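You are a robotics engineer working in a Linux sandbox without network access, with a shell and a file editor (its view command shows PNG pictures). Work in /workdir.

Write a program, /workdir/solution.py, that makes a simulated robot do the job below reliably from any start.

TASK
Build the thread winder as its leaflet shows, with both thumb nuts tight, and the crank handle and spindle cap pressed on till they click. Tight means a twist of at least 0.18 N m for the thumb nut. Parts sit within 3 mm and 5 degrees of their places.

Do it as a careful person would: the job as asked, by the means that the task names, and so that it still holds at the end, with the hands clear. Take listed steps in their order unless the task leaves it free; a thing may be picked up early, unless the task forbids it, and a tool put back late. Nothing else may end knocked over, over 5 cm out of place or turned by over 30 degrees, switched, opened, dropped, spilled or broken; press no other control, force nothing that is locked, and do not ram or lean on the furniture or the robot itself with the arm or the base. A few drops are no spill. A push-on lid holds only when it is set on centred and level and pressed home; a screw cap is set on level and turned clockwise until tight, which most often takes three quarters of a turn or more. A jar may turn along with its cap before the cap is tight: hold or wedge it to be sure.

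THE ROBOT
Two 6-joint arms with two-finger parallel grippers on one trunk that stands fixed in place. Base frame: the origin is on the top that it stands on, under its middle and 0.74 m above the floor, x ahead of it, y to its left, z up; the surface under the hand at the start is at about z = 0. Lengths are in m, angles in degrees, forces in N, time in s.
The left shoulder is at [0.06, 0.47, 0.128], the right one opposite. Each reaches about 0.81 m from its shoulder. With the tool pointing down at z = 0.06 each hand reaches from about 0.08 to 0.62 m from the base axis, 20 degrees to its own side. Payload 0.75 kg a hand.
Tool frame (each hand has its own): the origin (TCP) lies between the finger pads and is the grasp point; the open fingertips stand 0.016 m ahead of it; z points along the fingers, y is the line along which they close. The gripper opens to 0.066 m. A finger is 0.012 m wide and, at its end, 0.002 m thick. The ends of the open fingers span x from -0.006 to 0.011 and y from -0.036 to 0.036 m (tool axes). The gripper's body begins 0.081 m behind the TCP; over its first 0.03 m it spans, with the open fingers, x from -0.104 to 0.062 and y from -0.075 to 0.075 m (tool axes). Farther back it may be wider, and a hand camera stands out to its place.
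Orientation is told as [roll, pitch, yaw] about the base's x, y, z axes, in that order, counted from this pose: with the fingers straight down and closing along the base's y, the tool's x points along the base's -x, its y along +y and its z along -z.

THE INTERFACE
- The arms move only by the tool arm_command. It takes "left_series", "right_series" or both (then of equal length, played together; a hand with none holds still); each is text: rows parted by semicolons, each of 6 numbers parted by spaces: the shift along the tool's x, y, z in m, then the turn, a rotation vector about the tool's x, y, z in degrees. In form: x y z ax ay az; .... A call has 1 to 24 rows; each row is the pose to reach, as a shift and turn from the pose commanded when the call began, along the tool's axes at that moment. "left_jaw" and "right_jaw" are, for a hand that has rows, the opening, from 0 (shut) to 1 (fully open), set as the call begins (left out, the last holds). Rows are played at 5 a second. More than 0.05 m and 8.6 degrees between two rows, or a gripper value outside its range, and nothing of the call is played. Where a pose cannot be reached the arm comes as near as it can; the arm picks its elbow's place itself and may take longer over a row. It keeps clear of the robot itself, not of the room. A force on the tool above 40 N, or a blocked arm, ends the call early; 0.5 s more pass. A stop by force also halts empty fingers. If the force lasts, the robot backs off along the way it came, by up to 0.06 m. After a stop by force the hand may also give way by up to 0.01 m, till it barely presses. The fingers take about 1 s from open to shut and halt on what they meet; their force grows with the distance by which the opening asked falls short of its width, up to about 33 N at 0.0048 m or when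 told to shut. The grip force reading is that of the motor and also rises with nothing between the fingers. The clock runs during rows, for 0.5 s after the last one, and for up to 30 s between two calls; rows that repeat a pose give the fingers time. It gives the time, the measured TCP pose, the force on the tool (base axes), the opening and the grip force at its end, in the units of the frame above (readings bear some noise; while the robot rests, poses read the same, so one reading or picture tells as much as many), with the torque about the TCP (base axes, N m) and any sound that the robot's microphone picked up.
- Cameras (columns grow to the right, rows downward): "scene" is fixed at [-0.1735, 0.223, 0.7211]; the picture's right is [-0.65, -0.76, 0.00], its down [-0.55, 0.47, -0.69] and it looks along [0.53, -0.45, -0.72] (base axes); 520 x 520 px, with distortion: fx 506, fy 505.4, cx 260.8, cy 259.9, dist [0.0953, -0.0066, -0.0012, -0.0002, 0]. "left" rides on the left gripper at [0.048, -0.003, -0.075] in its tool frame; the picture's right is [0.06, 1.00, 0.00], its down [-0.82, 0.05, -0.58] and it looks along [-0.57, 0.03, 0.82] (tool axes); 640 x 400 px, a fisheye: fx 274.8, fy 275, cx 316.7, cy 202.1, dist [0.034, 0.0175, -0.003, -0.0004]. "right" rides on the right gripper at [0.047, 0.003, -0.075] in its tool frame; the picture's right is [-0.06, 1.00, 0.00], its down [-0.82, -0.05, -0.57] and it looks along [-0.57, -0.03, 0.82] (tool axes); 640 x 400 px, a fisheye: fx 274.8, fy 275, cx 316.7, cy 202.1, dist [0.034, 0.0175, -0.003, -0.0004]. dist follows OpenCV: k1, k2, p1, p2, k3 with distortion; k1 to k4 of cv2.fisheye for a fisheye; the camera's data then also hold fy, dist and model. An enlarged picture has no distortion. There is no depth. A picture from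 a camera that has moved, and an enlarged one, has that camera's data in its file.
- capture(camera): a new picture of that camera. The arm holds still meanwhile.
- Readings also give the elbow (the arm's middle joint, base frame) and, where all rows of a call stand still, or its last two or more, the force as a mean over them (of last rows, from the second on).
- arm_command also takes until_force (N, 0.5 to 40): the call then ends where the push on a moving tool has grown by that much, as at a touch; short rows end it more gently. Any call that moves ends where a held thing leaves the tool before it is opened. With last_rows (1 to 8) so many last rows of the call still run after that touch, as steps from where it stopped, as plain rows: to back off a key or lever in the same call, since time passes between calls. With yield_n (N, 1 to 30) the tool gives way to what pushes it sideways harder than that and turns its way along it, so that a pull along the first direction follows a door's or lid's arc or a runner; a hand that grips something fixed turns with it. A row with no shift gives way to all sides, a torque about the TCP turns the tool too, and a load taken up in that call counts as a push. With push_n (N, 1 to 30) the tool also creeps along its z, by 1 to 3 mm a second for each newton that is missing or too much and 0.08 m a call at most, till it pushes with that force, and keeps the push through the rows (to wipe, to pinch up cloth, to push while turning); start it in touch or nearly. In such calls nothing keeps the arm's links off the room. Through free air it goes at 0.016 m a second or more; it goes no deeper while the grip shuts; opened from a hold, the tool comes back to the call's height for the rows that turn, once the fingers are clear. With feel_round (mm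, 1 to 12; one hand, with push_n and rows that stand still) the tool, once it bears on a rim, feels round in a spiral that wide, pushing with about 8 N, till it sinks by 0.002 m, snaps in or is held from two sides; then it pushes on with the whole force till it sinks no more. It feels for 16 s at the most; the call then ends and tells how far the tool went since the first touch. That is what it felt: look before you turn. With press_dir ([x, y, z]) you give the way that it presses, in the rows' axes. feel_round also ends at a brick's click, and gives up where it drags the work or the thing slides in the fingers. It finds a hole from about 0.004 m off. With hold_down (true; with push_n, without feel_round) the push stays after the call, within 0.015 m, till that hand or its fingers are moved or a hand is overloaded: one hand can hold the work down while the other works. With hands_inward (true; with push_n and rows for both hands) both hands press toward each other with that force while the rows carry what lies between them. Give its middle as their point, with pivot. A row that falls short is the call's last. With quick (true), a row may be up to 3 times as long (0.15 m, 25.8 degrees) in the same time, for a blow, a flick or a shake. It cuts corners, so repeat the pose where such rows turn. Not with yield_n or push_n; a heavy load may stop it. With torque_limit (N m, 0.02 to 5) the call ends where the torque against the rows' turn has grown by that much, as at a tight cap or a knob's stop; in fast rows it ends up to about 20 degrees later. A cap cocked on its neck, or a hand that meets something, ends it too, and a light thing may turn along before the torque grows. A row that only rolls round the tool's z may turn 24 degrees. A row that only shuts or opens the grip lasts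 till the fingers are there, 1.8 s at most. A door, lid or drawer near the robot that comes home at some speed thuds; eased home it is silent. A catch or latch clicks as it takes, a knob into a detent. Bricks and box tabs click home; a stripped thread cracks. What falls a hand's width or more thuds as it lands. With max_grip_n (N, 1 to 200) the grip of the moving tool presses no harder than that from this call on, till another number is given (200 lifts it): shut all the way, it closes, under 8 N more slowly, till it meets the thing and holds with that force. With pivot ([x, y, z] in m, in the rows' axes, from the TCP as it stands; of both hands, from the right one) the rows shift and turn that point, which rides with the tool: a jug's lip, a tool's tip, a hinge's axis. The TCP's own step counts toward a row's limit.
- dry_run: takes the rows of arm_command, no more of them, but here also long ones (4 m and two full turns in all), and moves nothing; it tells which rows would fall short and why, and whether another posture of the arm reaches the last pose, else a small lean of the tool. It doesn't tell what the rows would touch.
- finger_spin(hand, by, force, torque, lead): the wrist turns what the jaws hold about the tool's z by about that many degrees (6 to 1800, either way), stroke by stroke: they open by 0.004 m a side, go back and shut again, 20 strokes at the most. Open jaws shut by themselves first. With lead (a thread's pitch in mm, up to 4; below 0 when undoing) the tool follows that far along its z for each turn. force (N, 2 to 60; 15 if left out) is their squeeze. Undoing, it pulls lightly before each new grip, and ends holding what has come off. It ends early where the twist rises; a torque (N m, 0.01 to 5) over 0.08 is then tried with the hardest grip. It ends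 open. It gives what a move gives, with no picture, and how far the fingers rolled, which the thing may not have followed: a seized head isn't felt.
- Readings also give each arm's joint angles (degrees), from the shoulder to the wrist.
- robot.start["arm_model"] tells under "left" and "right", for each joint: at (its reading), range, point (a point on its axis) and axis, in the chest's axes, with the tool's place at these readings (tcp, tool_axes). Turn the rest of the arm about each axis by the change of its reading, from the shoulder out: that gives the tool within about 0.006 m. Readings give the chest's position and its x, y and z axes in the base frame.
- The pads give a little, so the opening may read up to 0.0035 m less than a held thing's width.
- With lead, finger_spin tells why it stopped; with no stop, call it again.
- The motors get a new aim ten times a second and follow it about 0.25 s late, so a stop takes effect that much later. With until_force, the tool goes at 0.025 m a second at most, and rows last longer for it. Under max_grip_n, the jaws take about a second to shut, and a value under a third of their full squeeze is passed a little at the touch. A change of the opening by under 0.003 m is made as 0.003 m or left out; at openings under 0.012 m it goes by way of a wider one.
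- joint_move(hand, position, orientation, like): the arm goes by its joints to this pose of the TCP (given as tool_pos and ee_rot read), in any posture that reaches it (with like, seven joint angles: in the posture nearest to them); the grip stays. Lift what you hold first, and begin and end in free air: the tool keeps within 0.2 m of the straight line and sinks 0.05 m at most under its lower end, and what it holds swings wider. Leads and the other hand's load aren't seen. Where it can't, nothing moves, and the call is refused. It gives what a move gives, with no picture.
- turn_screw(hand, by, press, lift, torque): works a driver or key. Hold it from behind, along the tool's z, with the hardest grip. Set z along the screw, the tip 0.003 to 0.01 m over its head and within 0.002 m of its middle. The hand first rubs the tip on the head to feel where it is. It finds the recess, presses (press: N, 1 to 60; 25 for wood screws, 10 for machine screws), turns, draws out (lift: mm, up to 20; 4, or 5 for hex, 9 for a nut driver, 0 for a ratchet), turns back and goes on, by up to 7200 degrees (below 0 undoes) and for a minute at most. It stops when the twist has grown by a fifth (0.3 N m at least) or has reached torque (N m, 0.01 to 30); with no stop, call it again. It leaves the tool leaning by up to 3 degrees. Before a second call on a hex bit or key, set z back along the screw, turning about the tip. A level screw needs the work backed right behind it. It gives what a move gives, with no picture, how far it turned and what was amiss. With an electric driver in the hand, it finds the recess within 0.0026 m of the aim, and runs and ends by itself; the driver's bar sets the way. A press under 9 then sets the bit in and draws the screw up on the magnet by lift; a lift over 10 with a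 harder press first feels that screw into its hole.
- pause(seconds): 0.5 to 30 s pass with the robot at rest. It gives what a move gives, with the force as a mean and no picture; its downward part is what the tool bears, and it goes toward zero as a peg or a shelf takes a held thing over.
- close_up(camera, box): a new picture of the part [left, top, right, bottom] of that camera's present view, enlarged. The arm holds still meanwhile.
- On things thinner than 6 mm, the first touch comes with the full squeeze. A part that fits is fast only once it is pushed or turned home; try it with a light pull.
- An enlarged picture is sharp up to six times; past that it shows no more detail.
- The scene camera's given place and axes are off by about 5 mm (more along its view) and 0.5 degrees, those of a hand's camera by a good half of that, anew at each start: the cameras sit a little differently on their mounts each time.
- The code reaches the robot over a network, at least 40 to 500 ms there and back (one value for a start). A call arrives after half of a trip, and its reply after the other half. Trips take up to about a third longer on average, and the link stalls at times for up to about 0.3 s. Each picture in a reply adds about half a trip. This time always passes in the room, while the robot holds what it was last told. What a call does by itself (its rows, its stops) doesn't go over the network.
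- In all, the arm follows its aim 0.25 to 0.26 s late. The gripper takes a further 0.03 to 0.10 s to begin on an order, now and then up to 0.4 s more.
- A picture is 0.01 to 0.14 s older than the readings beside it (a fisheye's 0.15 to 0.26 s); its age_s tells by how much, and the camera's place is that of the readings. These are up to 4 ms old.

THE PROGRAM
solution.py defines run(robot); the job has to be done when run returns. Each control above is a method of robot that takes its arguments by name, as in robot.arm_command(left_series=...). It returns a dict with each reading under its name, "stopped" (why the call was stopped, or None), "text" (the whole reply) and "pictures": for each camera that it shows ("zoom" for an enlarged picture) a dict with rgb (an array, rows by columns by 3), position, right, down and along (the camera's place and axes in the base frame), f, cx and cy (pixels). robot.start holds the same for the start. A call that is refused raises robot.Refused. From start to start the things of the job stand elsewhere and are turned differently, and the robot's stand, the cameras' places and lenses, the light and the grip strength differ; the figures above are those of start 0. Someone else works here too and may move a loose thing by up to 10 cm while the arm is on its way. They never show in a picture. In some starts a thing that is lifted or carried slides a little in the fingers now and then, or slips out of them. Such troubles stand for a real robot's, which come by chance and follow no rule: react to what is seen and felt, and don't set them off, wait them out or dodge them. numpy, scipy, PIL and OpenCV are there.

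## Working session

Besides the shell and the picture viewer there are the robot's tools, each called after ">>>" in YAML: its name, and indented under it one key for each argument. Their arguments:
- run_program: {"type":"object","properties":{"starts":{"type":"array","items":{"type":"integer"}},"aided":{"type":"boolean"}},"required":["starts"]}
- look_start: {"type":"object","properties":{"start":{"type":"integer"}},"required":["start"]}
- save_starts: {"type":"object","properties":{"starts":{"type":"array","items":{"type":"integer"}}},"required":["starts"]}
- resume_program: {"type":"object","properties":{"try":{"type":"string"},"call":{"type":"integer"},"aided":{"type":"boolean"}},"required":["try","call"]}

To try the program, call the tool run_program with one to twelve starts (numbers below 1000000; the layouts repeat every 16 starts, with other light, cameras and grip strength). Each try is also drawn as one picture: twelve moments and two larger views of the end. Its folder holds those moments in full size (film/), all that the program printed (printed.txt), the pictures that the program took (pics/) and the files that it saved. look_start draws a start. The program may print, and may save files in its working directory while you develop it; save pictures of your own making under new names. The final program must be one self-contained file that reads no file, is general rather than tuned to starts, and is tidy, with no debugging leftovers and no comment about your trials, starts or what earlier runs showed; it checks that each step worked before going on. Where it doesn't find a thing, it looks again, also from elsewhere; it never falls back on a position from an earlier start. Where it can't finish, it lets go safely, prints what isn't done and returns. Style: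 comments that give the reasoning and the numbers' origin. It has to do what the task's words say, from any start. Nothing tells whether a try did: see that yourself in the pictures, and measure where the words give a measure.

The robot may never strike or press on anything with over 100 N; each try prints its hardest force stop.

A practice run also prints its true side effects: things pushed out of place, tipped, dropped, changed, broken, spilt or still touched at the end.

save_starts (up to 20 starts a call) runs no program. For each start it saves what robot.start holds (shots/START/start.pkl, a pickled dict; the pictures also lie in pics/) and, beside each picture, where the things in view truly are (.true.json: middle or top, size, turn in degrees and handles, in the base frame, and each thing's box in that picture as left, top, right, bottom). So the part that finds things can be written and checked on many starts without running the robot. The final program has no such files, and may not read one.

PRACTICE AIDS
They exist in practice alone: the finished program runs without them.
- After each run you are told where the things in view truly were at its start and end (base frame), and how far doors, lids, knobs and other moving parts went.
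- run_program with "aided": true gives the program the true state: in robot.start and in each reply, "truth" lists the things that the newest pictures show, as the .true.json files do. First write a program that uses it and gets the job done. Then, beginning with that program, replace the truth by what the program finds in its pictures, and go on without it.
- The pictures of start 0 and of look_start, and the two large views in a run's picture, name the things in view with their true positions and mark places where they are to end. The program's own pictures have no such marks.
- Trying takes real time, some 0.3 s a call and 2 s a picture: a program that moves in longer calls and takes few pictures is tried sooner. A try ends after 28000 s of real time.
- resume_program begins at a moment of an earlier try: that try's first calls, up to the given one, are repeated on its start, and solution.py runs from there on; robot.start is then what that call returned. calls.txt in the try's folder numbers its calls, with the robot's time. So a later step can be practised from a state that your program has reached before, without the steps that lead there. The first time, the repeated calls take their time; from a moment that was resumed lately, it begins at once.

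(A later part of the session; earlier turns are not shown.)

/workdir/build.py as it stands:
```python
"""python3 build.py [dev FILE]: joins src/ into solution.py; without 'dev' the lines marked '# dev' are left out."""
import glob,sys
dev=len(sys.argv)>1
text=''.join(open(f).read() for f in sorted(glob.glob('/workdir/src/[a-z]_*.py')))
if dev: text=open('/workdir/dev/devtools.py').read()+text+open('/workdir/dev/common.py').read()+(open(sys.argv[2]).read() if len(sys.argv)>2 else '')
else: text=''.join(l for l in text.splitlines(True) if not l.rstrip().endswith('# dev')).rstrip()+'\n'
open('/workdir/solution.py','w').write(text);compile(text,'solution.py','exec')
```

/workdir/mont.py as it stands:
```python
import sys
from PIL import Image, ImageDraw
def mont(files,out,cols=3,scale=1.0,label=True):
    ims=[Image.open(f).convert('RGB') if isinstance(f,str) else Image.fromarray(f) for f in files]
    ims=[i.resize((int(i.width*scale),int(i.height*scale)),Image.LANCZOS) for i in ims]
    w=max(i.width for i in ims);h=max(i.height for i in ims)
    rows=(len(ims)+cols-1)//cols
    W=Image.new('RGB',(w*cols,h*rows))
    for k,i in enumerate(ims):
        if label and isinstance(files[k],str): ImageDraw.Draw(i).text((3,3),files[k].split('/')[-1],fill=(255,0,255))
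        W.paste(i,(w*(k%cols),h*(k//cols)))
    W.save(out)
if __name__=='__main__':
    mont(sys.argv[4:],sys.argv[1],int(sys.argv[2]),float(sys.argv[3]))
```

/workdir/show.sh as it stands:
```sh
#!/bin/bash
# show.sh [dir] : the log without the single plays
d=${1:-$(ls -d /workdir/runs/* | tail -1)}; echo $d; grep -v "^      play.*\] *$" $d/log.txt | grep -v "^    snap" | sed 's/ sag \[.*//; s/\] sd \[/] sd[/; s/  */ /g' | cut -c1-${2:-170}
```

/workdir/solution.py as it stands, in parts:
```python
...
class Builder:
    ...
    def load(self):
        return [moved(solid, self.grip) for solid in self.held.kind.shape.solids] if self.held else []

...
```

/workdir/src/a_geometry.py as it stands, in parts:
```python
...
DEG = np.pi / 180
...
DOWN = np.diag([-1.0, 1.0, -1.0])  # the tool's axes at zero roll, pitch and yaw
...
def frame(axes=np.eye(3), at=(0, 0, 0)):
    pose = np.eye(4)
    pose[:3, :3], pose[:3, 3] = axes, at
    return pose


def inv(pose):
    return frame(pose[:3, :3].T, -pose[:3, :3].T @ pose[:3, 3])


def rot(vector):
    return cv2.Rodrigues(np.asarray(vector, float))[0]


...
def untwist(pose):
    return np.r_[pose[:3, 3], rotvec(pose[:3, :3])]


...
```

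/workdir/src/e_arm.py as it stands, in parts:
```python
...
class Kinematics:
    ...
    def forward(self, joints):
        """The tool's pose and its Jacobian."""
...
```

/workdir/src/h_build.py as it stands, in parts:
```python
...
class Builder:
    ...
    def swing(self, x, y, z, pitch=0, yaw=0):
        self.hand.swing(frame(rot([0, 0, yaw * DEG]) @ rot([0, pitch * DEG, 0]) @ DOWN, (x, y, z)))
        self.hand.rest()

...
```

```bash
cd /workdir; ./show.sh "" 220
```

```text
/workdir/runs/032_start0
=== step 9 call 760 t 1262.4 cpu 0
 choose crank score 4.0 pitch,turn,end,src,dst [-15. 0. 0. 12.62 8.15] at [ 226.45 -528.49 -0.02]
 route rise 110 spare 2.9 ends [13.27 26.37]
 fit crank share 0.85 n 182 moved [2.49 0.82 0.55 0.05 0.3 0.45] sd[0.13 0.1 0.37 0.3 0.38 0.21]
 settle [4.11 1.78 1.21 0.48]
 gripped 22.9 33.2
 vantage 37 cost 0.44 (14, -25, 0)
 route rise 110 spare 2.8 ends [19.85 14.09]
 fit crank share 0.78 n 186 moved [ 0.39 0.15 0.11 -0.03 -0.05 0.39] sd[0.14 0.11 0.22 0.32 0.41 0.23]
 fit base share 0.82 n 261 moved [-1. 0.42 -0.58 -0.04 -0.05 0.07] sd[0.5 0.2 0.41 0.28 0.23 0.11]
 fit red gear share 0.75 n 488 moved [-0.44 0.3 -0.19 -0.4 -0.22 -0.01] sd[0.15 0.15 0.19 0.21 0.21 0.21]
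 settle [3.46 1.41 0.91 0.31]
 down 9.5 [-0.01 -0.24 9.67 -0.15 0.02 -0.12]
 down 5.0 [-1.16 0.52 8.92 0.05 0.41 -0.04]
 settle [0.73]
 down 7.4 [ 0.29 -0.53 8.08 -0.06 0.11 0.08]
 down 2.9 [-1.15 0.12 8.05 0.15 0.51 -0.05]
 settle [1.33]
 down 6.6 [ 0.16 -0.51 8.06 -0.15 0.21 0.11]
 down 2.1 [-1.42 0.31 7.27 0.16 0.81 -0.11]
 settle [0.64]
 down 5.8 [-1.96 0.13 7.8 0.04 0.21 0.06]
 down 1.3 [-3.38 0.75 7.29 0.26 0.82 -0.15]
 settle [0.64]
 down 5.8 [-0.56 0.88 6.67 -0.06 0.21 -0. ]
 down 1.3 [-1.86 1.45 4.4 0.03 0.51 0.02]
 down -2.0 [-3.16 1.64 3.72 0.04 0.81 -0.06]
 settle [1.16]
 down 2.2 [-0.64 -0.49 3.9 0.02 0.13 -0. ]
 down -2.0 [-1.95 0.22 2.17 0.22 0.63 -0.1 ]
 look again 0.5470388006556705
 fit base share 0.75 n 391 moved [ 0.16 -0.04 0. 0.23 -0.09 -0. ] sd[0.19 0.16 0.33 0.24 0.17 0.08]
 fit crank share 0.71 n 170 moved [ 0.11 0.04 2.55 -0.54 -2.81 -0.36] sd[0.21 0.12 0.37 0.41 0.8 0.24]
 route rise 20 spare 2.6 ends [33.17 14.27]
 settle [1.2 1.2 1.48 0.65]
 press 0 [-0.47 0.43 -3.23 -0.02 -0.13 -0.25] [-1.9, -2.3, 1.4] [] ['stopped', 'text', 'time_s', 'chest position', 'chest axes', 'truth', 'pictures']
 press 6 [ 0.76 0.82 2.29 -0.06 0.25 -0.09] [-0.2, -0.4, 7.8] [] ['stopped', 'text', 'time_s', 'chest position', 'chest axes', 'truth', 'pictures']
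 play 4 t 1339.0 F [-0.9, -0.1, 15.4] gap 0.0 off [-0.03 -1.57 -1.04 0.04 -0.2 -0.15] heard: snap
 press 10 [ 0.51 -0.06 3.51 -0.06 0.36 -0.09] [-0.9, -0.1, 15.4] ['heard: snap'] ['stopped', 'text', 'time_s', 'chest position', 'chest axes', 'heard', 'truth', 'pictures']
 look again 0.5637595197417269
 fit base share 0.97 n 80 moved [ 0.39 -0.62 -0.41 -0.01 0.06 -0.15] sd[0.65 0.6 0.89 0.3 0.28 0.29]
 fit crank share 0.77 n 217 moved [ 0.68 0.1 -0.98 0.12 0.32 -0.12] sd[0.14 0.08 0.32 0.29 0.49 0.18]
=== step 10 call 823 t 1346.1 cpu 4
 choose cap score 7.7 pitch,turn,end,src,dst [ 0. 270. 240. 10.25 8.19] at [ 199.08 -449.17 -0.04]
 route rise 75 spare 0.4 ends [29.27 10.91]
 fit cap share 0.91 n 128 moved [-2.23 -0.95 1.6 -0.25 -0.18 0. ] sd[0.1 0.19 0.52 0.43 0.42 0. ]
 settle [1.19 1.73 0.3 ]
 gripped 21.1 33.7
 vantage 37 cost 0.51 (28, 0, 0)
 route rise 110 spare 2.0 ends [ 7.03 13.85]
 fit cap share 0.80 n 109 moved [ 0.13 -0.21 -0.27 -0.6 0.07 -0. ] sd[0.13 0.17 0.26 0.56 0.6 0. ]
 fit base share 0.89 n 89 moved [0. 0.34 0.81 0.01 0.14 0.12] sd[2. 0.31 0.89 0.3 0.29 0.26]
 fit green gear share 0.68 n 100 moved [-0.08 0.02 -0.13 -0.17 -0.85 0. ] sd[0.29 0.29 0.2 0.18 0.18 2. ]
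 settle [2.82 1.21 0.86 1.03 0.56 0.36]
 down 9.5 [ 0.07 0.78 9.78 0.02 0.11 -0.1 ]
 down 5.0 [-0.11 0.5 5.46 0.02 0.09 -0.15]
 down 0.5 [-0.19 -0.27 2.34 -0.17 0.09 -0.1 ]
 play 3 t 1381.9 F [0.6, 1.0, 5.3] gap 21.1 off [ 0.02 -0.4 -0.28 -0.02 0.1 0.19] heard: snap
 down -2.0 [ 0.08 -1.33 1.41 -0.58 -0. -0.17]
 fit base share 0.93 n 160 moved [-0.62 0.16 0.51 -0.01 0.08 0.04] sd[1.1 0.29 0.81 0.3 0.29 0.2 ]
 fit cap share 0.78 n 128 moved [-0.27 0.5 1.31 -0.61 -0.43 0. ] sd[0.13 0.18 0.54 0.57 0.6 0. ]
 route rise 0 spare 3.0 ends [31.29 15.12]
 settle [0.32]
 press 0 [-1.3 -0.28 -1.87 -0.08 -0.23 0.15] [3.4, 3.3, 2.0] [] ['stopped', 'text', 'time_s', 'chest position', 'chest axes', 'truth', 'pictures']
 press 6 [ 0.7 -0.7 1.15 -0.1 0.18 0.13] [-0.7, 0.1, 9.2] [] ['stopped', 'text', 'time_s', 'chest position', 'chest axes', 'truth', 'pictures']
 press 10 [ 0.63 -0.77 1.35 -0.1 0.18 0.13] [-3.4, -1.7, 16.1] [] ['stopped', 'text', 'time_s', 'chest position', 'chest axes', 'truth', 'pictures']
 press 14 [ 0.63 -0.77 1.45 -0.1 0.18 0.13] [-2.2, -2.1, 22.5] [] ['stopped', 'text', 'time_s', 'chest position', 'chest axes', 'truth', 'pictures']
 press 18 [ 0.68 -0.84 1.44 -0. 0.28 0.13] [-2.1, -2.9, 29.1] [] ['stopped', 'text', 'time_s', 'chest position', 'chest axes', 'truth', 'pictures']
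 press 22 [ 0.68 -0.84 1.54 -0. 0.28 0.13] [-2.8, -2.0, 39.0] [] ['stopped', 'text', 'time_s', 'chest position', 'chest axes', 'truth', 'pictures']
 play 3 t 1398.5 F [-0.2, -1.6, 3.7] gap 0.3 off [-0.21 -3.85 -3.19 -0.11 0.02 -0.05] stopped in row 2 (right hand): the force on the tool passed its limit at 41 N (the readings are from after the stop); the commanded po
 press 26 [ 0.33 -1.49 0.4 0.11 0.08 0.13] [-0.2, -1.6, 3.7] ['stops so far: 1, the hardest at 41 N', 'stopped in row 2 (right hand): the force on the tool passed its limit at 41 N (the readings are from after the stop);
 play 16 t 1401.6 F [0.3, -0.7, 1.9] gap 0.0 off [-0.39 -4.38 -3.63 -0.62 0.06 0.03] stopped in row 13 (right hand): the force on the tool passed its limit at 40 N (the readings are from after the stop); the commanded po
 press 30 [ 0.55 -4.12 1. 0.6 0.2 0.23] [0.3, -0.7, 1.9] ['stops so far: 2, the hardest at 41 N', 'stopped in row 13 (right hand): the force on the tool passed its limit at 40 N (the readings are from after the stop); th
 play 3 t 1402.8 F [0.0, -1.6, 0.3] gap 0.0 off [-0.36 0.06 0.08 -0.29 0.18 0.07] stops so far: 2, the hardest at 41 N
 play 6 t 1404.6 F [-1.6, 1.8, -1.5] gap 40.0 off [ 0.08 0.18 0.29 0.31 0.08 -0.05] stops so far: 2, the hardest at 41 N
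 fit base share 0.90 n 221 moved [-1.08 0.26 -0.5 0.19 -0.02 -0.05] sd[0.59 0.22 0.67 0.28 0.29 0.18]
 fit cap share 0.80 n 128 moved [-1.05 1.27 1.51 -0.65 -0.8 -0. ] sd[0.13 0.19 0.64 0.61 0.62 0. ]
=== step 11 call 867 t 1406.0 cpu 9
 choose tension disc score 9.6 pitch,turn,end,src,dst [ -8. 240. 105. 13.46 11.78] at [ 376.5 -473.86 0.02]
 route rise 20 spare 3.0 ends [44.4 25.42]
 play 16 t 1412.3 F [-2.0, 0.3, 0.6] gap 48.0 off [ 0.45 -1.02 0.32 -0.35 0.14 1.01] stops so far: 2, the hardest at 41 N
 fit tension disc share 0.97 n 98 moved [-0.27 3.21 1.23 0.02 0.03 -0. ] sd[0.09 0.09 0.5 0.48 0.48 0. ]
 play 3 t 1414.9 F [-3.0, -1.9, -1.2] gap 48.0 off [ 0.21 -0.59 0.43 -0.37 0.03 0.64] stops so far: 2, the hardest at 41 N
 play 6 t 1417.0 F [-3.6, -0.4, 0.8] gap 48.0 off [ 0.08 -0.43 0.34 -0.2 0.1 0.17] stops so far: 2, the hardest at 41 N
 play 3 t 1418.1 F [2.4, 0.1, -1.6] gap 48.0 off [ 0.16 -0.03 -0.01 -0.29 -0.16 0.31] stops so far: 2, the hardest at 41 N
 play 3 t 1419.3 F [-0.4, 0.3, 0.5] gap 48.0 off [ 0.13 0.04 -0.04 0.09 -0.05 0.02] stops so far: 2, the hardest at 41 N
 play 3 t 1420.5 F [2.0, 0.3, -1.7] gap 48.0 off [ 0.01 -0.03 -0.03 -0.18 -0.02 0.29] stops so far: 2, the hardest at 41 N
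 settle [1.82 0.94 1.04 0.56]
 play 1 t 1421.7 F [-0.2, -1.6, -0.6] gap 28.8 off [-0. -0.04 -0.04 -0.16 0.11 0.39] stops so far: 2, the hardest at 41 N
 gripped 28.8 33.3
 play 4 t 1423.1 F [-0.1, 0.5, -0.5] gap 28.8 off [ 0.04 0.05 0. -0.01 0.1 -0.14] stops so far: 2, the hardest at 41 N
 vantage 30 cost 0.31 (14, 0, 0)
 route rise 75 spare 2.2 ends [12.7 11.07]
 play 21 t 1428.9 F [5.7, 1.0, 0.9] gap 28.8 off [-0.28 -0.11 -0.32 -0.16 -0.03 -0.58] stops so far: 2, the hardest at 41 N
 play 20 t 1433.5 F [1.5, 4.2, 0.5] gap 28.8 off [-0.06 -0.55 -0.11 0.01 0.21 0.12] stops so far: 2, the hardest at 41 N
 fit tension disc share 0.62 n 100 moved [ 0.69 0.84 -0.92 -1.25 0.37 0. ] sd[0.1 0.1 0.24 0.68 0.75 0. ]
 fit base share 0.72 n 257 moved [ 0.35 -0.87 0.31 -0.16 -0.21 0.34] sd[0.21 0.43 0.63 0.23 0.24 0.18]
 play 4 t 1436.6 F [2.1, 2.9, -1.1] gap 28.8 off [ 0.33 -0.26 0.12 0.23 0.04 -0.11] stops so far: 2, the hardest at 41 N
 play 3 t 1437.8 F [2.7, 1.3, -1.2] gap 28.8 off [-0.1 -0.24 0.09 -0.2 0.07 -0.02] stops so far: 2, the hardest at 41 N
 play 3 t 1439.0 F [0.8, 3.9, -1.8] gap 28.8 off [ 0.1 -0.18 0.05 -0.04 -0.01 -0.02] stops so far: 2, the hardest at 41 N
 settle [1. 0.22]
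 play 3 t 1440.2 F [3.7, 2.4, -1.4] gap 28.8 off [-0.15 -0.04 -0.04 0.02 -0.05 -0.08] stops so far: 2, the hardest at 41 N
 down 24.5 [ 0.69 -0.01 25.04 0.08 -0.11 -0.08]
 play 3 t 1441.4 F [0.3, 2.1, -2.2] gap 28.8 off [-0.01 -0.05 -0.12 0.08 0.04 -0.14] stops so far: 2, the hardest at 41 N
 down 20.0 [ 0.47 0.59 20.91 0.12 -0.09 0.09]
 play 3 t 1442.6 F [-1.9, -1.9, 2.0] gap 28.8 off [-0.14 -0.31 -0.12 0.07 0.18 -0.21] stops so far: 2, the hardest at 41 N
 down 15.5 [ 0.65 0.23 17.11 0.18 -0.2 0.04]
 play 3 t 1443.8 F [0.3, 3.6, -2.9] gap 28.8 off [-0.17 -0.16 0.03 0.1 -0.14 -0.46] stops so far: 2, the hardest at 41 N
 down 11.0 [ 0.66 0.16 11.57 0.17 -0.24 0.22]
 play 3 t 1445.0 F [-1.6, 2.1, -2.1] gap 28.8 off [-0.04 -0.19 0.04 0.09 -0.16 -0. ] stops so far: 2, the hardest at 41 N
 down 6.5 [ 0.57 0.47 7.15 0.23 -0.23 -0.1 ]
 play 3 t 1445.8 F [-0.6, 0.6, 5.9] gap 28.8 off [-0.06 -0.4 -0.5 -0.1 0.88 -0.05] right hand out of reach, approached as far as the arm can: row 1 (row 1: the arm would meet the robot's body; short by 0.003 m and 0.0 de
 down 2.0 [ 0.84 0.35 5.18 -0.01 -0.04 0.12]
 play 3 t 1446.6 F [-1.4, 1.4, 4.4] gap 28.8 off [-0.05 -1.21 -0.95 -0.23 2.13 0.14] right hand out of reach, approached as far as the arm can: row 1 (row 1: the arm would meet the robot's body; short by 0.012 m and 1.0 
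 down -2.0 [ 0.83 0.36 4.98 -0.01 -0.04 0.12]
 play 3 t 1447.8 F [0.0, -0.9, 1.9] gap 28.8 off [ 0.01 0.04 0.24 0.12 -0.6 -0.01] stops so far: 2, the hardest at 41 N
 settle [0.68]
 play 3 t 1448.5 F [-0.1, 0.8, 5.7] gap 28.8 off [-0.1 -0.7 -0.23 0.04 0.61 0.02] right hand out of reach, approached as far as the arm can: row 1 (row 1: the arm would meet the robot's body; short by 0.007 m and 1.0 deg
 down 3.5 [ 0.52 0.29 6.44 0.23 -0.22 -0.09]
 play 3 t 1449.3 F [1.0, 0.9, 4.5] gap 28.8 off [-0.1 -1.61 -0.75 -0.12 2.04 0.23] right hand out of reach, approached as far as the arm can: row 1 (row 1: the arm would meet the robot's body; short by 0.012 m and 1.0 de
 down -1.0 [ 0.52 0.3 6.34 0.24 -0.22 -0.09]
 play 3 t 1450.5 F [-0.3, 2.8, 1.7] gap 28.8 off [ 0.05 0.1 0.31 0.1 -0.51 0.06] stops so far: 2, the hardest at 41 N
 settle [0.68]
 play 3 t 1451.3 F [0.6, 3.1, 5.5] gap 28.8 off [ 0.11 -0.23 -0.18 -0. 0.54 -0.16] right hand out of reach, approached as far as the arm can: row 1 (row 1: the arm would meet the robot's body; short by 0.005 m and 0.0 de
 down 4.8 [ 0.4 0.18 6.16 -0.06 0.1 0.31]
 play 3 t 1452.1 F [1.7, 1.3, 4.3] gap 28.8 off [ 0.06 -0.97 -0.68 -0.13 1.77 0.06] right hand out of reach, approached as far as the arm can: row 1 (row 1: the arm would meet the robot's body; short by 0.01 m and 1.0 de
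 down 0.3 [ 0.68 0.19 5.55 -0.05 0.1 0.22]
 play 3 t 1453.3 F [3.1, 1.7, 1.1] gap 28.8 off [-0. -0.24 0.06 -0.21 -0.39 0.57] stops so far: 2, the hardest at 41 N
 settle [1.62]
 play 3 t 1454.1 F [3.5, 3.0, 4.4] gap 28.8 off [ 0.04 -0.71 -0.4 -0.41 0.72 0.8 ] right hand out of reach, approached as far as the arm can: row 1 (row 1: the arm would meet the robot's body; short by 0.007 m and 1.0 de
 down 4.1 [ 0.52 0.04 7.71 0.05 -0.37 -0.45]
 play 3 t 1454.9 F [3.6, 3.8, 3.8] gap 28.8 off [ 0.04 -1.58 -0.9 -0.55 2.08 1. ] right hand out of reach, approached as far as the arm can: row 1 (row 1: the arm would meet the robot's body; short by 0.013 m and 1.0 deg
 down -0.4 [ 0.51 0.05 7.41 0.06 -0.37 -0.45]
 play 3 t 1456.1 F [4.8, 4.0, -1.2] gap 28.8 off [-0.12 0.02 0.15 -0.2 -0.23 -0.64] stops so far: 2, the hardest at 41 N
 settle [0.98]
 play 3 t 1456.9 F [6.1, 2.4, 5.0] gap 28.8 off [-0.15 -0.07 -0.35 -0.27 0.79 -0.29] right hand out of reach, approached as far as the arm can: row 1 (row 1: the arm would meet the robot's body; short by 0.005 m and 0.0 
 down 5.9 [ 0.2 -0.02 7.37 -0.37 0.16 0.36]
 play 3 t 1457.7 F [5.9, 1.5, 4.0] gap 28.8 off [-0.14 -0.96 -0.88 -0.41 2.2 -0.09] right hand out of reach, approached as far as the arm can: row 1 (row 1: the arm would meet the robot's body; short by 0.011 m and 1.0 d
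 down 1.4 [ 0.19 -0.02 7.27 -0.37 0.16 0.36]
 play 3 t 1458.8 F [10.3, 6.1, -1.2] gap 28.8 off [ 0.4 0.01 0.11 -0.14 -0.39 0.24] stops so far: 2, the hardest at 41 N
 settle [0.95]
 play 3 t 1459.6 F [6.8, 4.7, 4.8] gap 28.8 off [ 0.49 -0.91 -0.34 -0.35 0.82 0.56] right hand out of reach, approached as far as the arm can: row 1 (row 1: the arm would meet the robot's body; short by 0.008 m and 1.0 d
 down 5.8 [ 0.1 -0. 9.71 0.09 -0.41 0.21]
 play 5 t 1461.2 F [-2.7, -1.6, -0.1] gap 28.5 off [-0.55 0.48 1.01 0.44 0.81 -0.26] stops so far: 2, the hardest at 41 N
 vantage 30 cost 0.32 (14, 0, 0)
 route rise 0 spare 0.5 ends [ 2.37 11. ]
 play 7 t 1464.5 F [0.4, 1.5, -2.1] gap 28.5 off [ 0.5 0.04 -0.42 -0.28 -0.22 0.68] stops so far: 2, the hardest at 41 N
 fit tension disc share 0.57 n 99 moved [ 0.37 0.49 0.15 -0.6 -0.31 -0. ] sd[0.1 0.1 0.24 0.68 0.77 0. ]
 fit base share 0.72 n 206 moved [ 0.2 0.17 -0.31 0.09 -0.22 -0.16] sd[0.21 0.48 0.67 0.26 0.24 0.2 ]
 play 3 t 1467.7 F [0.5, 3.5, -1.1] gap 28.5 off [ 0.7 -0.39 -0.25 -0.33 -0.38 0.46] stops so far: 2, the hardest at 41 N
 play 3 t 1468.9 F [1.5, -1.0, -2.4] gap 28.5 off [-0.19 0.12 -0.26 -0.06 -0.16 0.26] stops so far: 2, the hardest at 41 N
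 play 3 t 1470.1 F [-4.0, -1.3, -0.5] gap 28.5 off [-0.06 -0.59 0.05 0.05 0.02 -0.33] stops so far: 2, the hardest at 41 N
 play 3 t 1471.3 F [2.3, -1.1, -4.0] gap 28.5 off [ 0.02 0.32 0.05 -0.34 -0.13 0.41] stops so far: 2, the hardest at 41 N
 play 3 t 1472.5 F [-0.8, -3.6, -0.6] gap 28.5 off [-0.08 -0.44 0.03 -0.32 -0.08 0.16] stops so far: 2, the hardest at 41 N
 play 3 t 1473.7 F [0.0, 2.1, -3.3] gap 28.5 off [ 0.12 0.15 0.1 0.23 0.07 -0.72] stops so far: 2, the hardest at 41 N
 play 3 t 1474.9 F [-0.9, -0.7, 1.8] gap 28.5 off [ 0.04 -0.52 -0.19 -0.36 -0.14 0.51] stops so far: 2, the hardest at 41 N
 settle [2.33 0.78 1.1 1.47 1.61 2.76]
 play 3 t 1476.1 F [-0.3, 1.5, 2.0] gap 28.5 off [-0.18 0.16 -0.08 0.23 -0.02 -0.5 ] stops so far: 2, the hardest at 41 N
 down 24.5 [ 0.3 0.39 24.97 0.09 0.09 0.18]
 play 3 t 1477.4 F [-1.5, 1.5, -0.5] gap 28.5 off [-0.04 0.27 -0.13 0.12 -0.04 -0.35] stops so far: 2, the hardest at 41 N
 down 20.0 [ 0.39 0.57 20.32 0. 0.08 0.24]
 play 3 t 1478.6 F [-0.1, -1.8, 5.2] gap 28.5 off [-0.21 0.08 -0.27 0.08 0.38 -0.32] stops so far: 2, the hardest at 41 N
 down 15.5 [ 0.43 -0.05 16.77 -0.05 0.16 0.1 ]
 play 3 t 1479.8 F [3.6, 2.8, -3.8] gap 28.5 off [-0.09 0.23 -0.11 0.02 -0.03 0.02] stops so far: 2, the hardest at 41 N
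 down 11.0 [ 0.51 0.11 11.13 -0.04 0.09 -0.12]
 play 3 t 1481.0 F [-0.4, -2.2, 2.3] gap 28.5 off [ 0.05 0.37 -0.2 -0.14 0.06 0.11] stops so far: 2, the hardest at 41 N
 down 6.5 [ 0.46 0.09 6.47 -0.21 0.15 0.03]
 play 3 t 1481.8 F [-2.1, -0.2, 6.4] gap 28.5 off [-0.14 -0.13 -0.39 -0.07 0.7 -0.11] right hand out of reach, approached as far as the arm can: row 1 (row 1: the arm would meet the robot's body; short by 0.004 m and 0.0
 down 2.0 [ 0.53 -0.1 4.04 -0.11 0.12 0.08]
 play 3 t 1482.6 F [-1.1, -0.8, 5.8] gap 28.5 off [-0.12 -0.91 -0.84 -0.22 1.92 0.11] right hand out of reach, approached as far as the arm can: row 1 (row 1: the arm would meet the robot's body; short by 0.011 m and 1.0
 down -2.0 [ 0.52 -0.08 3.73 -0.11 0.13 0.08]
 play 3 t 1483.8 F [-0.9, -2.0, 0.2] gap 28.5 off [-0. -0.05 0.21 0.06 -0.46 0.57] stops so far: 2, the hardest at 41 N
 settle [0.47]
 play 3 t 1484.5 F [0.7, -1.0, 5.0] gap 28.5 off [-0.14 -0.72 -0.36 -0. 0.92 0.68] right hand out of reach, approached as far as the arm can: row 1 (row 1: the arm would meet the robot's body; short by 0.007 m and 1.0 de
 down 2.2 [ 0.49 0.11 5.81 0.2 0. -0.72]
 play 3 t 1485.3 F [-0.3, -0.6, 5.0] gap 28.5 off [-0.03 -1.64 -0.78 -0.31 2.19 1.11] right hand out of reach, approached as far as the arm can: row 1 (row 1: the arm would meet the robot's body; short by 0.013 m and 2.0
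 down -2.0 [ 0.43 -0.07 5.53 0.15 -0.08 -0.74]
 play 3 t 1486.5 F [-1.6, 0.9, 0.9] gap 28.5 off [ 0.06 -0.17 0.34 0.08 -0.38 -0.33] stops so far: 2, the hardest at 41 N
 settle [0.75]
 play 3 t 1487.3 F [1.6, 0.8, 5.1] gap 28.5 off [ 0.18 -0.34 -0.14 -0.18 0.51 0.1 ] right hand out of reach, approached as far as the arm can: row 1 (row 1: the arm would meet the robot's body; short by 0.005 m and 1.0 d
 down 4.0 [ 0.52 -0.02 5.59 -0.1 -0.02 0.24]
 play 3 t 1488.1 F [2.2, 0.4, 4.2] gap 28.5 off [ 0.19 -1.22 -0.66 -0.35 1.9 0.34] right hand out of reach, approached as far as the arm can: row 1 (row 1: the arm would meet the robot's body; short by 0.011 m and 1.0 de
 down -0.5 [ 0.51 -0.01 5.38 -0.1 -0.02 0.24]
 play 3 t 1489.3 F [2.2, 4.4, 0.1] gap 28.5 off [-0.22 -0.01 0.09 0.07 -0.44 0. ] stops so far: 2, the hardest at 41 N
 settle [1.35]
 play 3 t 1490.1 F [4.4, 1.6, 5.1] gap 28.5 off [-0.26 -0.89 -0.48 -0.08 1. 0.18] right hand out of reach, approached as far as the arm can: row 1 (row 1: the arm would meet the robot's body; short by 0.007 m and 1.0 deg
 down 3.9 [ 0.43 0.06 8.49 0.22 -0.28 -0.3 ]
 play 3 t 1491.3 F [5.0, 3.4, -2.0] gap 28.5 off [ 0.14 0.24 0.26 -0.43 -0.49 0.12] stops so far: 2, the hardest at 41 N
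 settle [1.14]
 play 3 t 1492.1 F [3.1, 2.2, 6.9] gap 28.5 off [-0.46 -0.09 -0.01 0.05 0.23 -0.6 ] right hand out of reach, approached as far as the arm can: row 1 (row 1: the arm would meet the robot's body; short by 0.004 m and 0.0 d
 down 7.0 [ 0.26 -0.21 7.4 -0.07 0.05 0.12]
 play 3 t 1492.9 F [5.9, 0.9, 5.4] gap 28.5 off [-0.53 -0.97 -0.54 0.02 1.67 -0.44] right hand out of reach, approached as far as the arm can: row 1 (row 1: the arm would meet the robot's body; short by 0.01 m and 1.0 de
 down 2.5 [ 0.12 -0.21 7.28 -0.01 0.13 0.04]
 play 3 t 1494.3 F [4.6, 2.5, 0.7] gap 28.5 off [ 0.1 0.36 0.05 0.13 -0.52 0.27] stops so far: 2, the hardest at 41 N
 settle [1.2]
 play 3 t 1495.1 F [3.2, 4.6, 5.5] gap 28.5 off [ 0.09 -0.27 -0.51 -0. 0.88 0.55] right hand out of reach, approached as far as the arm can: row 1 (row 1: the arm would meet the robot's body; short by 0.007 m and 1.0 deg
 down 5.8 [ 0.29 -0.2 8.79 0.04 0.19 -0.37]
 play 3 t 1495.9 F [3.7, 5.2, 3.7] gap 28.5 off [ 0.1 -1.14 -1.04 -0.16 2.27 0.78] right hand out of reach, approached as far as the arm can: row 1 (row 1: the arm would meet the robot's body; short by 0.012 m and 1.0 de
 down 1.3 [ 0.28 -0.19 8.59 0.04 0.19 -0.36]
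 play 5 t 1497.5 F [-1.1, -0.1, -0.3] gap 28.5 off [ 0.37 0.05 0.97 -0.43 0.9 0.47] stops so far: 2, the hardest at 41 N
 vantage 30 cost 0.31 (14, 0, 0)
 route rise 0 spare 0.6 ends [ 3.02 10.92]
 play 7 t 1501.0 F [0.8, 2.6, -1.4] gap 28.5 off [ 0.15 0.19 -0.37 0.04 -0.39 0.2 ] stops so far: 2, the hardest at 41 N
 fit tension disc share 0.59 n 99 moved [ 0.07 0.15 0.4 -0.23 0.45 -0. ] sd[0.1 0.1 0.23 0.71 0.75 0. ]
 fit base share 0.67 n 231 moved [ 0.72 -0.25 -0.38 0.05 -0.13 -0.02] sd[0.2 0.45 0.65 0.25 0.24 0.19]
 play 3 t 1504.3 F [0.8, 1.0, -1.1] gap 28.5 off [-0.12 0.03 -0.33 0.17 -0.5 -0.35] stops so far: 2, the hardest at 41 N
 play 3 t 1505.5 F [1.8, 2.1, -2.3] gap 28.5 off [ 0.37 0.24 -0.19 -0.06 -0.24 0.24] stops so far: 2, the hardest at 41 N
 play 3 t 1506.7 F [-2.7, -2.1, -1.7] gap 28.5 off [ 0.15 -0.1 -0.09 0.05 -0.16 0.07] stops so far: 2, the hardest at 41 N
 play 3 t 1507.9 F [-2.7, 0.3, -1.3] gap 28.5 off [-0.1 0.28 -0.08 0.13 -0.08 -0.15] stops so far: 2, the hardest at 41 N
 settle [2.03 1.58 0.55]
 play 3 t 1509.1 F [-2.8, -0.7, 0.0] gap 28.5 off [-0.11 0.37 -0.22 0.14 0.07 -0.23] stops so far: 2, the hardest at 41 N
 down 24.5 [ 0.53 0.54 25.83 -0.05 0.22 0.05]
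 play 3 t 1510.3 F [-2.8, 0.6, 3.8] gap 28.5 off [-0.19 0.05 -0.31 0.22 -0.05 -0.31] stops so far: 2, the hardest at 41 N
 down 20.0 [ 1.83 1.36 22.73 0.3 -0.2 -0.01]
 play 3 t 1511.5 F [-4.1, -4.0, 10.1] gap 28.5 off [-0. -0.22 -0.5 0.06 0.33 0.06] stops so far: 2, the hardest at 41 N
 down 15.5 [ 1.9 1.62 19.59 0.28 -0.27 -0.07]
 play 3 t 1512.6 F [-0.5, -1.4, 1.4] gap 28.5 off [ 0.12 -0.35 -0.2 -0.18 -0.14 0.42] stops so far: 2, the hardest at 41 N
 settle [2.5]
 play 3 t 1514.0 F [-0.4, -0.2, -1.1] gap 28.5 off [ 0. 0.05 -0.23 0.15 -0.3 -0.03] stops so far: 2, the hardest at 41 N
 down 18.1 [ 1.94 1.82 20.42 0.36 -0.33 -0.08]
 play 3 t 1515.2 F [-3.9, -1.4, 11.3] gap 28.5 off [ 0.04 -0.37 -0.61 0.21 0.44 -0.21] stops so far: 2, the hardest at 41 N
 down 13.6 [ 2.07 2.44 18.58 0.46 -0.36 0.16]
 play 3 t 1516.4 F [-2.6, -0.3, 2.0] gap 28.5 off [ 0.13 -0.34 -0.12 0.01 -0.28 0.36] stops so far: 2, the hardest at 41 N
 settle [2.52]
 play 3 t 1517.6 F [0.0, 2.8, -2.7] gap 28.5 off [ 0.16 0.29 -0.35 0.3 -0.27 0.2 ] stops so far: 2, the hardest at 41 N
 down 17.1 [ 2.66 2.71 19.23 0.4 -0.1 -0.22]
 play 3 t 1518.8 F [-9.2, -5.0, 12.0] gap 28.5 off [ 0.19 -0.48 -0.37 0.37 0.02 -0.02] stops so far: 2, the hardest at 41 N
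 down 12.6 [ 2.75 3.17 16.97 0.73 -0.52 0. ]
 play 3 t 1520.0 F [-0.9, 1.1, -1.4] gap 28.5 off [ 0.51 -0.28 -0.26 -0.04 -0.34 0.36] stops so far: 2, the hardest at 41 N
 settle [3.77]
 play 3 t 1521.2 F [2.7, 6.3, -1.7] gap 28.5 off [ 0.4 -0.18 -0.33 -0.1 -0.64 0.4 ] stops so far: 2, the hardest at 41 N
 down 15.5 [ 2.47 3.41 19.15 0.61 -0.95 -0.01]
 play 3 t 1522.4 F [-2.5, -1.8, 12.8] gap 28.5 off [-0.15 -0.45 -0.75 0.41 0.25 -0.07] stops so far: 2, the hardest at 41 N
 down 11.0 [ 2.72 3.42 17. 0.82 -0.59 -0.29]
 play 3 t 1523.6 F [1.7, 1.9, 1.0] gap 28.5 off [ 0.09 -0.14 -0.15 0.05 -0.57 0.05] stops so far: 2, the hardest at 41 N
 settle [3.48]
 play 3 t 1524.8 F [-1.4, -0.1, -0.5] gap 28.5 off [ 0.23 0.03 -0.27 -0.01 -0.58 0.44] stops so far: 2, the hardest at 41 N
 down 15.5 [ 2.89 3.64 18.15 0.47 -0.62 -0.26]
 play 3 t 1526.0 F [-3.4, -4.2, 10.3] gap 28.5 off [ 0.29 -0.46 -0.57 -0.14 0.06 0.71] stops so far: 2, the hardest at 41 N
 down 11.0 [ 3.27 3.85 16.14 0.53 -0.75 -0.34]
 play 3 t 1527.2 F [-2.2, 0.9, 2.5] gap 28.5 off [ 0.11 -0.06 -0.4 0.21 -0.54 0.26] stops so far: 2, the hardest at 41 N
 settle [4.97]
 play 3 t 1528.4 F [4.0, 5.7, -3.7] gap 28.5 off [ 0.07 0.28 -0.57 0.6 -0.58 -0.24] stops so far: 2, the hardest at 41 N
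 down 14.6 [ 3.65 3.59 18.17 0.85 -0.49 -0.09]
 play 3 t 1529.6 F [1.9, 1.2, 7.5] gap 28.5 off [ 0.33 -0.42 -0.7 0.44 -0.06 0.44] stops so far: 2, the hardest at 41 N
 down 10.1 [ 3.41 3.99 16. 1. -0.69 -0.36]
 play 5 t 1531.2 F [-2.3, -0.3, 0.0] gap 28.5 off [-0.1 -0.38 -0.11 -0.03 0.06 0.15] stops so far: 2, the hardest at 41 N
Traceback (most recent call last):
 File "solution.py", line 1373, in run
 b.mount(PLACES[k])
 ~~~~~~~^^^^^^^^^^^
 File "solution.py", line 1253, in mount
 raise Trouble(f"the {place.kind.name} does not go on")
<run_path>.Trouble: the tension disc does not go on
```

```bash
cd /workdir && grep -l dry_run runs/*/solution.py | head; f=$(grep -l dry_run runs/*/solution.py | tail -1); tail -30 $f; python3 - <<'E'
import pickle
p=pickle.load(open('/workdir/dev/probe.pkl','rb'));print(type(p),len(p));print(str(p[0] if isinstance(p,list) else p)[:1500])
E
python3 mont.py /tmp/a.png 2 1.0 runs/032_start0/film/$(ls runs/032_start0/film | tail -1) start0/pics/000_scene.png; ls runs/032_start0/film
```

```text
runs/018_start0/solution.py
runs/019_start0/solution.py
                view = hand.look([190, 90, 450, 350])[0]
                view.pose = calibration.mount
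                fit = locate(finger_shape(hand.gap), np.eye(4), [view], spread(2.5, 1, 1))
                calibration.mount = calibration.finger_mount = inv(fit.pose) @ calibration.mount
                calibration.bases.append(base.pose)
            views = hand.look(None)
            fit = locate(base.kind.shape, base.pose, views, spread(6, 2, 2) if count else spread(20, 3, 4), hand.fingers(), tries=4)
            log("  calib", count, "share %.2f" % fit.share, vec(inv(base.pose) @ fit.pose))  # dev
            calibration.add(hand.read, views[0].pose, fit)
            base.pose = calibration.bases[-1]
        log("  offsets", calibration.offsets / DEG, "mount", vec(inv(calibration.finger_mount) @ calibration.mount))  # dev

def run(robot):
    import re
    robot.joint_move(hand='left',position=[0.2,0.4,0.28],orientation=[0,0,0])
    b=Builder(robot);h=b.hand;rng=np.random.default_rng(0);out=[]
    def probe(Ts):
        P=h.kinematics.forward(h.aim)[0]
        rows=[untwist(inv(P)@T)/np.repeat([1000,DEG],3) for T in Ts]
        return robot.dry_run(right_series='; '.join(' '.join('%.5f'%v for v in s) for s in rows))['text']
    for zone,home,n in (('trunk',(300,-120,130),160),('foot',(330,-420,130),320)):
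        b.swing(*home,0,30 if zone=='trunk' else 0)
        for i in range(n):
            yaw=rng.uniform(-100,170) if zone=='trunk' else rng.uniform(-150,170);tilt=rng.choice([0,10,20,30,38])*DEG
            if zone=='trunk': az=rng.uniform(-70,25)*DEG;c=np.zeros(2);r0,r1=290,30;lean=az+rng.normal()*0.6
            else: az=rng.uniform(-30,75)*DEG;c=np.array([60,-470]);r0,r1=270,40;lean=az+rng.normal()*1.0
            R=rot(tilt*np.array([-np.sin(lean),np.cos(lean),0]))@rot([0,0,yaw*DEG])@DOWN;z=rng.choice([18,25,40,60,90,130])
            u=np.array([np.cos(az),np.sin(az)]);A=frame(R,[*(c+r0*u),z]);B=frame(R,[*(c+r1*u),z])
            t=probe([frame(R,home),A,B]);out.append((zone,A,B,t))
    pickle.dump((robot.start,out),open('probe.pkl','wb'))
<class 'tuple'> 2
({'stopped': None, 'text': 'time_s: 0.0\nleft_tool_pos: [0.2878, 0.0007, 0.2125]\nleft_ee_rot: [1.2, 0.6, -0.5]\nleft_contact_force: [0.8, -1.0, 1.3]\nleft_torque: [0.09, 0.04, -0.01]\nleft_finger_gap: 0.066\nleft_grasp_force: 0.1\nleft_joint angles: [64.1, 41.4, 0.0, 29.4, 0.0, 110.6, 63.6]\nleft_elbow: [0.166, 0.251, 0.3138]\nright_tool_pos: [0.3247, -0.3279, 0.322]\nright_ee_rot: [-0.5, 0.9, 0.1]\nright_contact_force: [0.5, 2.0, -0.2]\nright_torque: [0.01, 0.0, 0.0]\nright_finger_gap: 0.066\nright_grasp_force: 0.1\nright_joint angles: [28.2, -8.0, 0.0, 80.9, 0.1, 108.2, 28.1]\nright_elbow: [0.0749, -0.462, 0.4328]\nchest position: [0.0001, -0.0001, 0.128]\nchest axes: [[1.0, 0.0004, 0.0], [-0.0004, 1.0, 0.0], [0.0, 0.0, 1.0]]', 'time_s': 0.0, 'left_tool_pos': [0.2878, 0.0007, 0.2125], 'left_ee_rot': [1.2, 0.6, -0.5], 'left_contact_force': [0.8, -1.0, 1.3], 'left_torque': [0.09, 0.04, -0.01], 'left_finger_gap': 0.066, 'left_grasp_force': 0.1, 'left_joint angles': [64.1, 41.4, 0.0, 29.4, 0.0, 110.6, 63.6], 'left_elbow':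 [0.166, 0.251, 0.3138], 'right_tool_pos': [0.3247, -0.3279, 0.322], 'right_ee_rot': [-0.5, 0.9, 0.1], 'right_contact_force': [0.5, 2.0, -0.2], 'right_torque': [0.01, 0.0, 0.0], 'right_finger_gap': 0.066, 'right_grasp_force': 0.1, 'right_joint angles': [28.2, -8.0, 0.0, 80.9, 0.1, 108.2, 28.1], 'right_elbow': [0.0749, -0.462, 0.4328], 'chest position': [0.0001, -0.0001, 0.128], 'chest axes': [[1.0, 0.0004, 0.0], [-0.0004, 1.0, 0.0], [0.0, 0.0, 1.0]], 'truth': 
00_1261s.png
01_1261s.png
02_1330s.png
03_1330s.png
04_1330s.png
05_1402s.png
06_1402s.png
07_1476s.png
08_1476s.png
09_1476s.png
10_1531s.png
11_1531s.png
```

View /workdir/runs/032_start0/film.png

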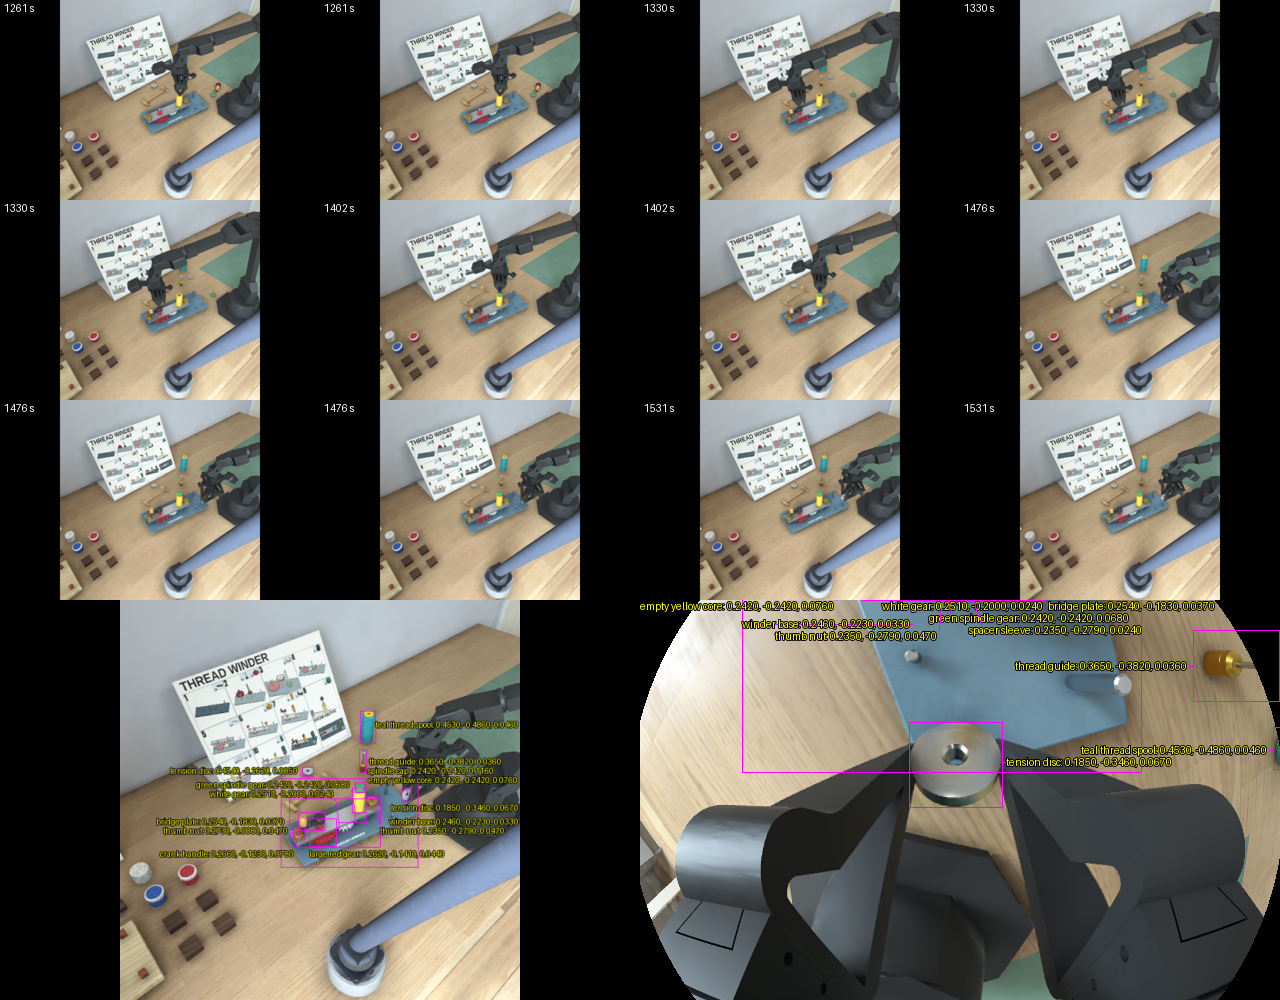

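```bash
cd /workdir && python3 - <<'E'
exec(open('/workdir/dev/load.py').read())
import re
st,out=pickle.load(open('dev/probe.pkl','rb'))
for o in out[160:166]: print(o[3][:700]);print()
E
```

```text
right hand would fall short: row 3 (row 3: the arm would meet the robot's body; short by 0.117 m and 0.0 degrees; no clear posture reaches the last pose from here)

right hand would fall short: row 3 (row 3: the arm would meet the robot's body; short by 0.115 m and 0.0 degrees; no clear posture reaches the last pose from here)

right hand would fall short: row 3 (row 3: the arm would meet the robot's body; short by 0.115 m and 0.0 degrees; no clear posture reaches the last pose from here)

right hand would fall short: row 3 (row 3: the arm would meet the robot's body; short by 0.106 m and 0.0 degrees; no clear posture reaches the last pose from here)

right hand would fall short: row 3 (row 3: the arm would meet the robot's body; short by 0.113 m and 0.0 degrees; no clear posture reaches the last pose from here)

right hand would fall short: row 1, 2, 3 (row 1: joint 6 at its end (1 is at the shoulder); short by 0.002 m and 11.0 degrees; no clear posture reaches the last pose from here)
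```

```bash
cd /workdir && cat > dev/r2.py <<'E'
def run(robot):
    robot.joint_move(hand='left',position=[0.2,0.4,0.28],orientation=[0,0,0])
    b=Builder(robot);h=b.hand;rng=np.random.default_rng(1);out=[]
    def probe(Ts):
        P=h.kinematics.forward(h.aim)[0]
        rows=[untwist(inv(P)@T)/np.repeat([1000,DEG],3) for T in Ts]
        return robot.dry_run(right_series='; '.join(' '.join('%.5f'%v for v in s) for s in rows))['text']
    for zone,home,n in (('trunk',(300,-120,130),250),('foot',(300,-330,130),750)):
        b.swing(*home,0,55 if zone=='trunk' else 30)
        for i in range(n):
            tilt=rng.choice([0,4,8,12,16,22,30])*DEG;lean=rng.uniform(-np.pi,np.pi)
            if zone=='trunk': az=rng.uniform(-70,25)*DEG;c=np.zeros(2);r0,r1=290,30;yaw=65+rng.uniform(-150,150)
            else: az=rng.uniform(-35,85)*DEG;c=np.array([60,-470]);r0,r1=290,40;yaw=(az/DEG+30)/2+rng.uniform(-150,150)
            R=rot(tilt*np.array([-np.sin(lean),np.cos(lean),0]))@rot([0,0,yaw*DEG])@DOWN;z=rng.choice([12,18,25,35,50,70,95,130,170])
            u=np.array([np.cos(az),np.sin(az)]);A=frame(R,[*(c+r0*u),z]);B=frame(R,[*(c+r1*u),z])
            t=probe([frame(R,home),A,B]);out.append((zone,A,B,t))
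    pickle.dump((robot.start,out),open('probe.pkl','wb'))
E
python3 build.py dev dev/r2.py
```

```text
(no output)
```

>>> run_program:
  starts: [0]
  aided: true

```text
start 0: the program ran to its end; ended at 92 s after 1005 calls; force stops 0; side effects: none; picture: runs/033_start0/film.png
truly, at the start (base frame, m): winder base middle [0.246, -0.223, 0.033], turned -101.0 degrees; large red gear middle [0.157, 0.03, 0.026], turned -95.0 degrees; white gear middle [0.327, 0.009, 0.006], turned -65.0 degrees; green spindle gear middle [0.442, 0.055, 0.05], turned -77.0 degrees; bridge plate middle [0.389, -0.218, 0.014], turned -87.0 degrees; spacer sleeve middle [0.363, -0.074, 0.009], turned -73.0 degrees; spacer sleeve middle [0.388, 0.004, 0.009], turned -67.0 degrees; empty yellow core middle [0.266, -0.422, 0.031], turned -99.0 degrees; thread guide middle [0.365, -0.382, 0.036], turned -119.0 degrees; tension disc middle [0.454, -0.262, 0.005], turned -91.0 degrees; tension disc middle [0.375, -0.466, 0.005], turned -123.0 degrees; teal thread spool middle [0.453, -0.486, 0.046], turned -101.0 degrees; thumb nut middle [0.411, -0.051, 0.007], turned 81.0 degrees; thumb nut middle [0.452, -0.197, 0.007], turned 90.0 degrees; crank handle middle [0.218, -0.508, 0.019], turned -63.0 degrees; spindle cap middle [0.197, -0.446, 0.008], turned 109.0 degrees
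truly, at the end (base frame, m): winder base middle [0.246, -0.223, 0.033], turned -101.0 degrees; large red gear middle [0.157, 0.03, 0.026], turned -95.0 degrees; white gear middle [0.327, 0.009, 0.006], turned -65.0 degrees; green spindle gear middle [0.442, 0.055, 0.05], turned -77.0 degrees; bridge plate middle [0.389, -0.218, 0.014], turned -87.0 degrees; spacer sleeve middle [0.363, -0.074, 0.009], turned -73.0 degrees; spacer sleeve middle [0.388, 0.004, 0.009], turned -67.0 degrees; empty yellow core middle [0.266, -0.422, 0.031], turned -99.0 degrees; thread guide middle [0.365, -0.382, 0.036], turned -119.0 degrees; tension disc middle [0.454, -0.262, 0.005], turned -91.0 degrees; tension disc middle [0.375, -0.466, 0.005], turned -123.0 degrees; teal thread spool middle [0.453, -0.486, 0.046], turned -101.0 degrees; thumb nut middle [0.411, -0.051, 0.007], turned 81.0 degrees; thumb nut middle [0.452, -0.197, 0.007], turned 90.0 degrees; crank handle middle [0.218, -0.508, 0.019], turned -63.0 degrees; spindle cap middle [0.197, -0.446, 0.008], turned 109.0 degrees
```

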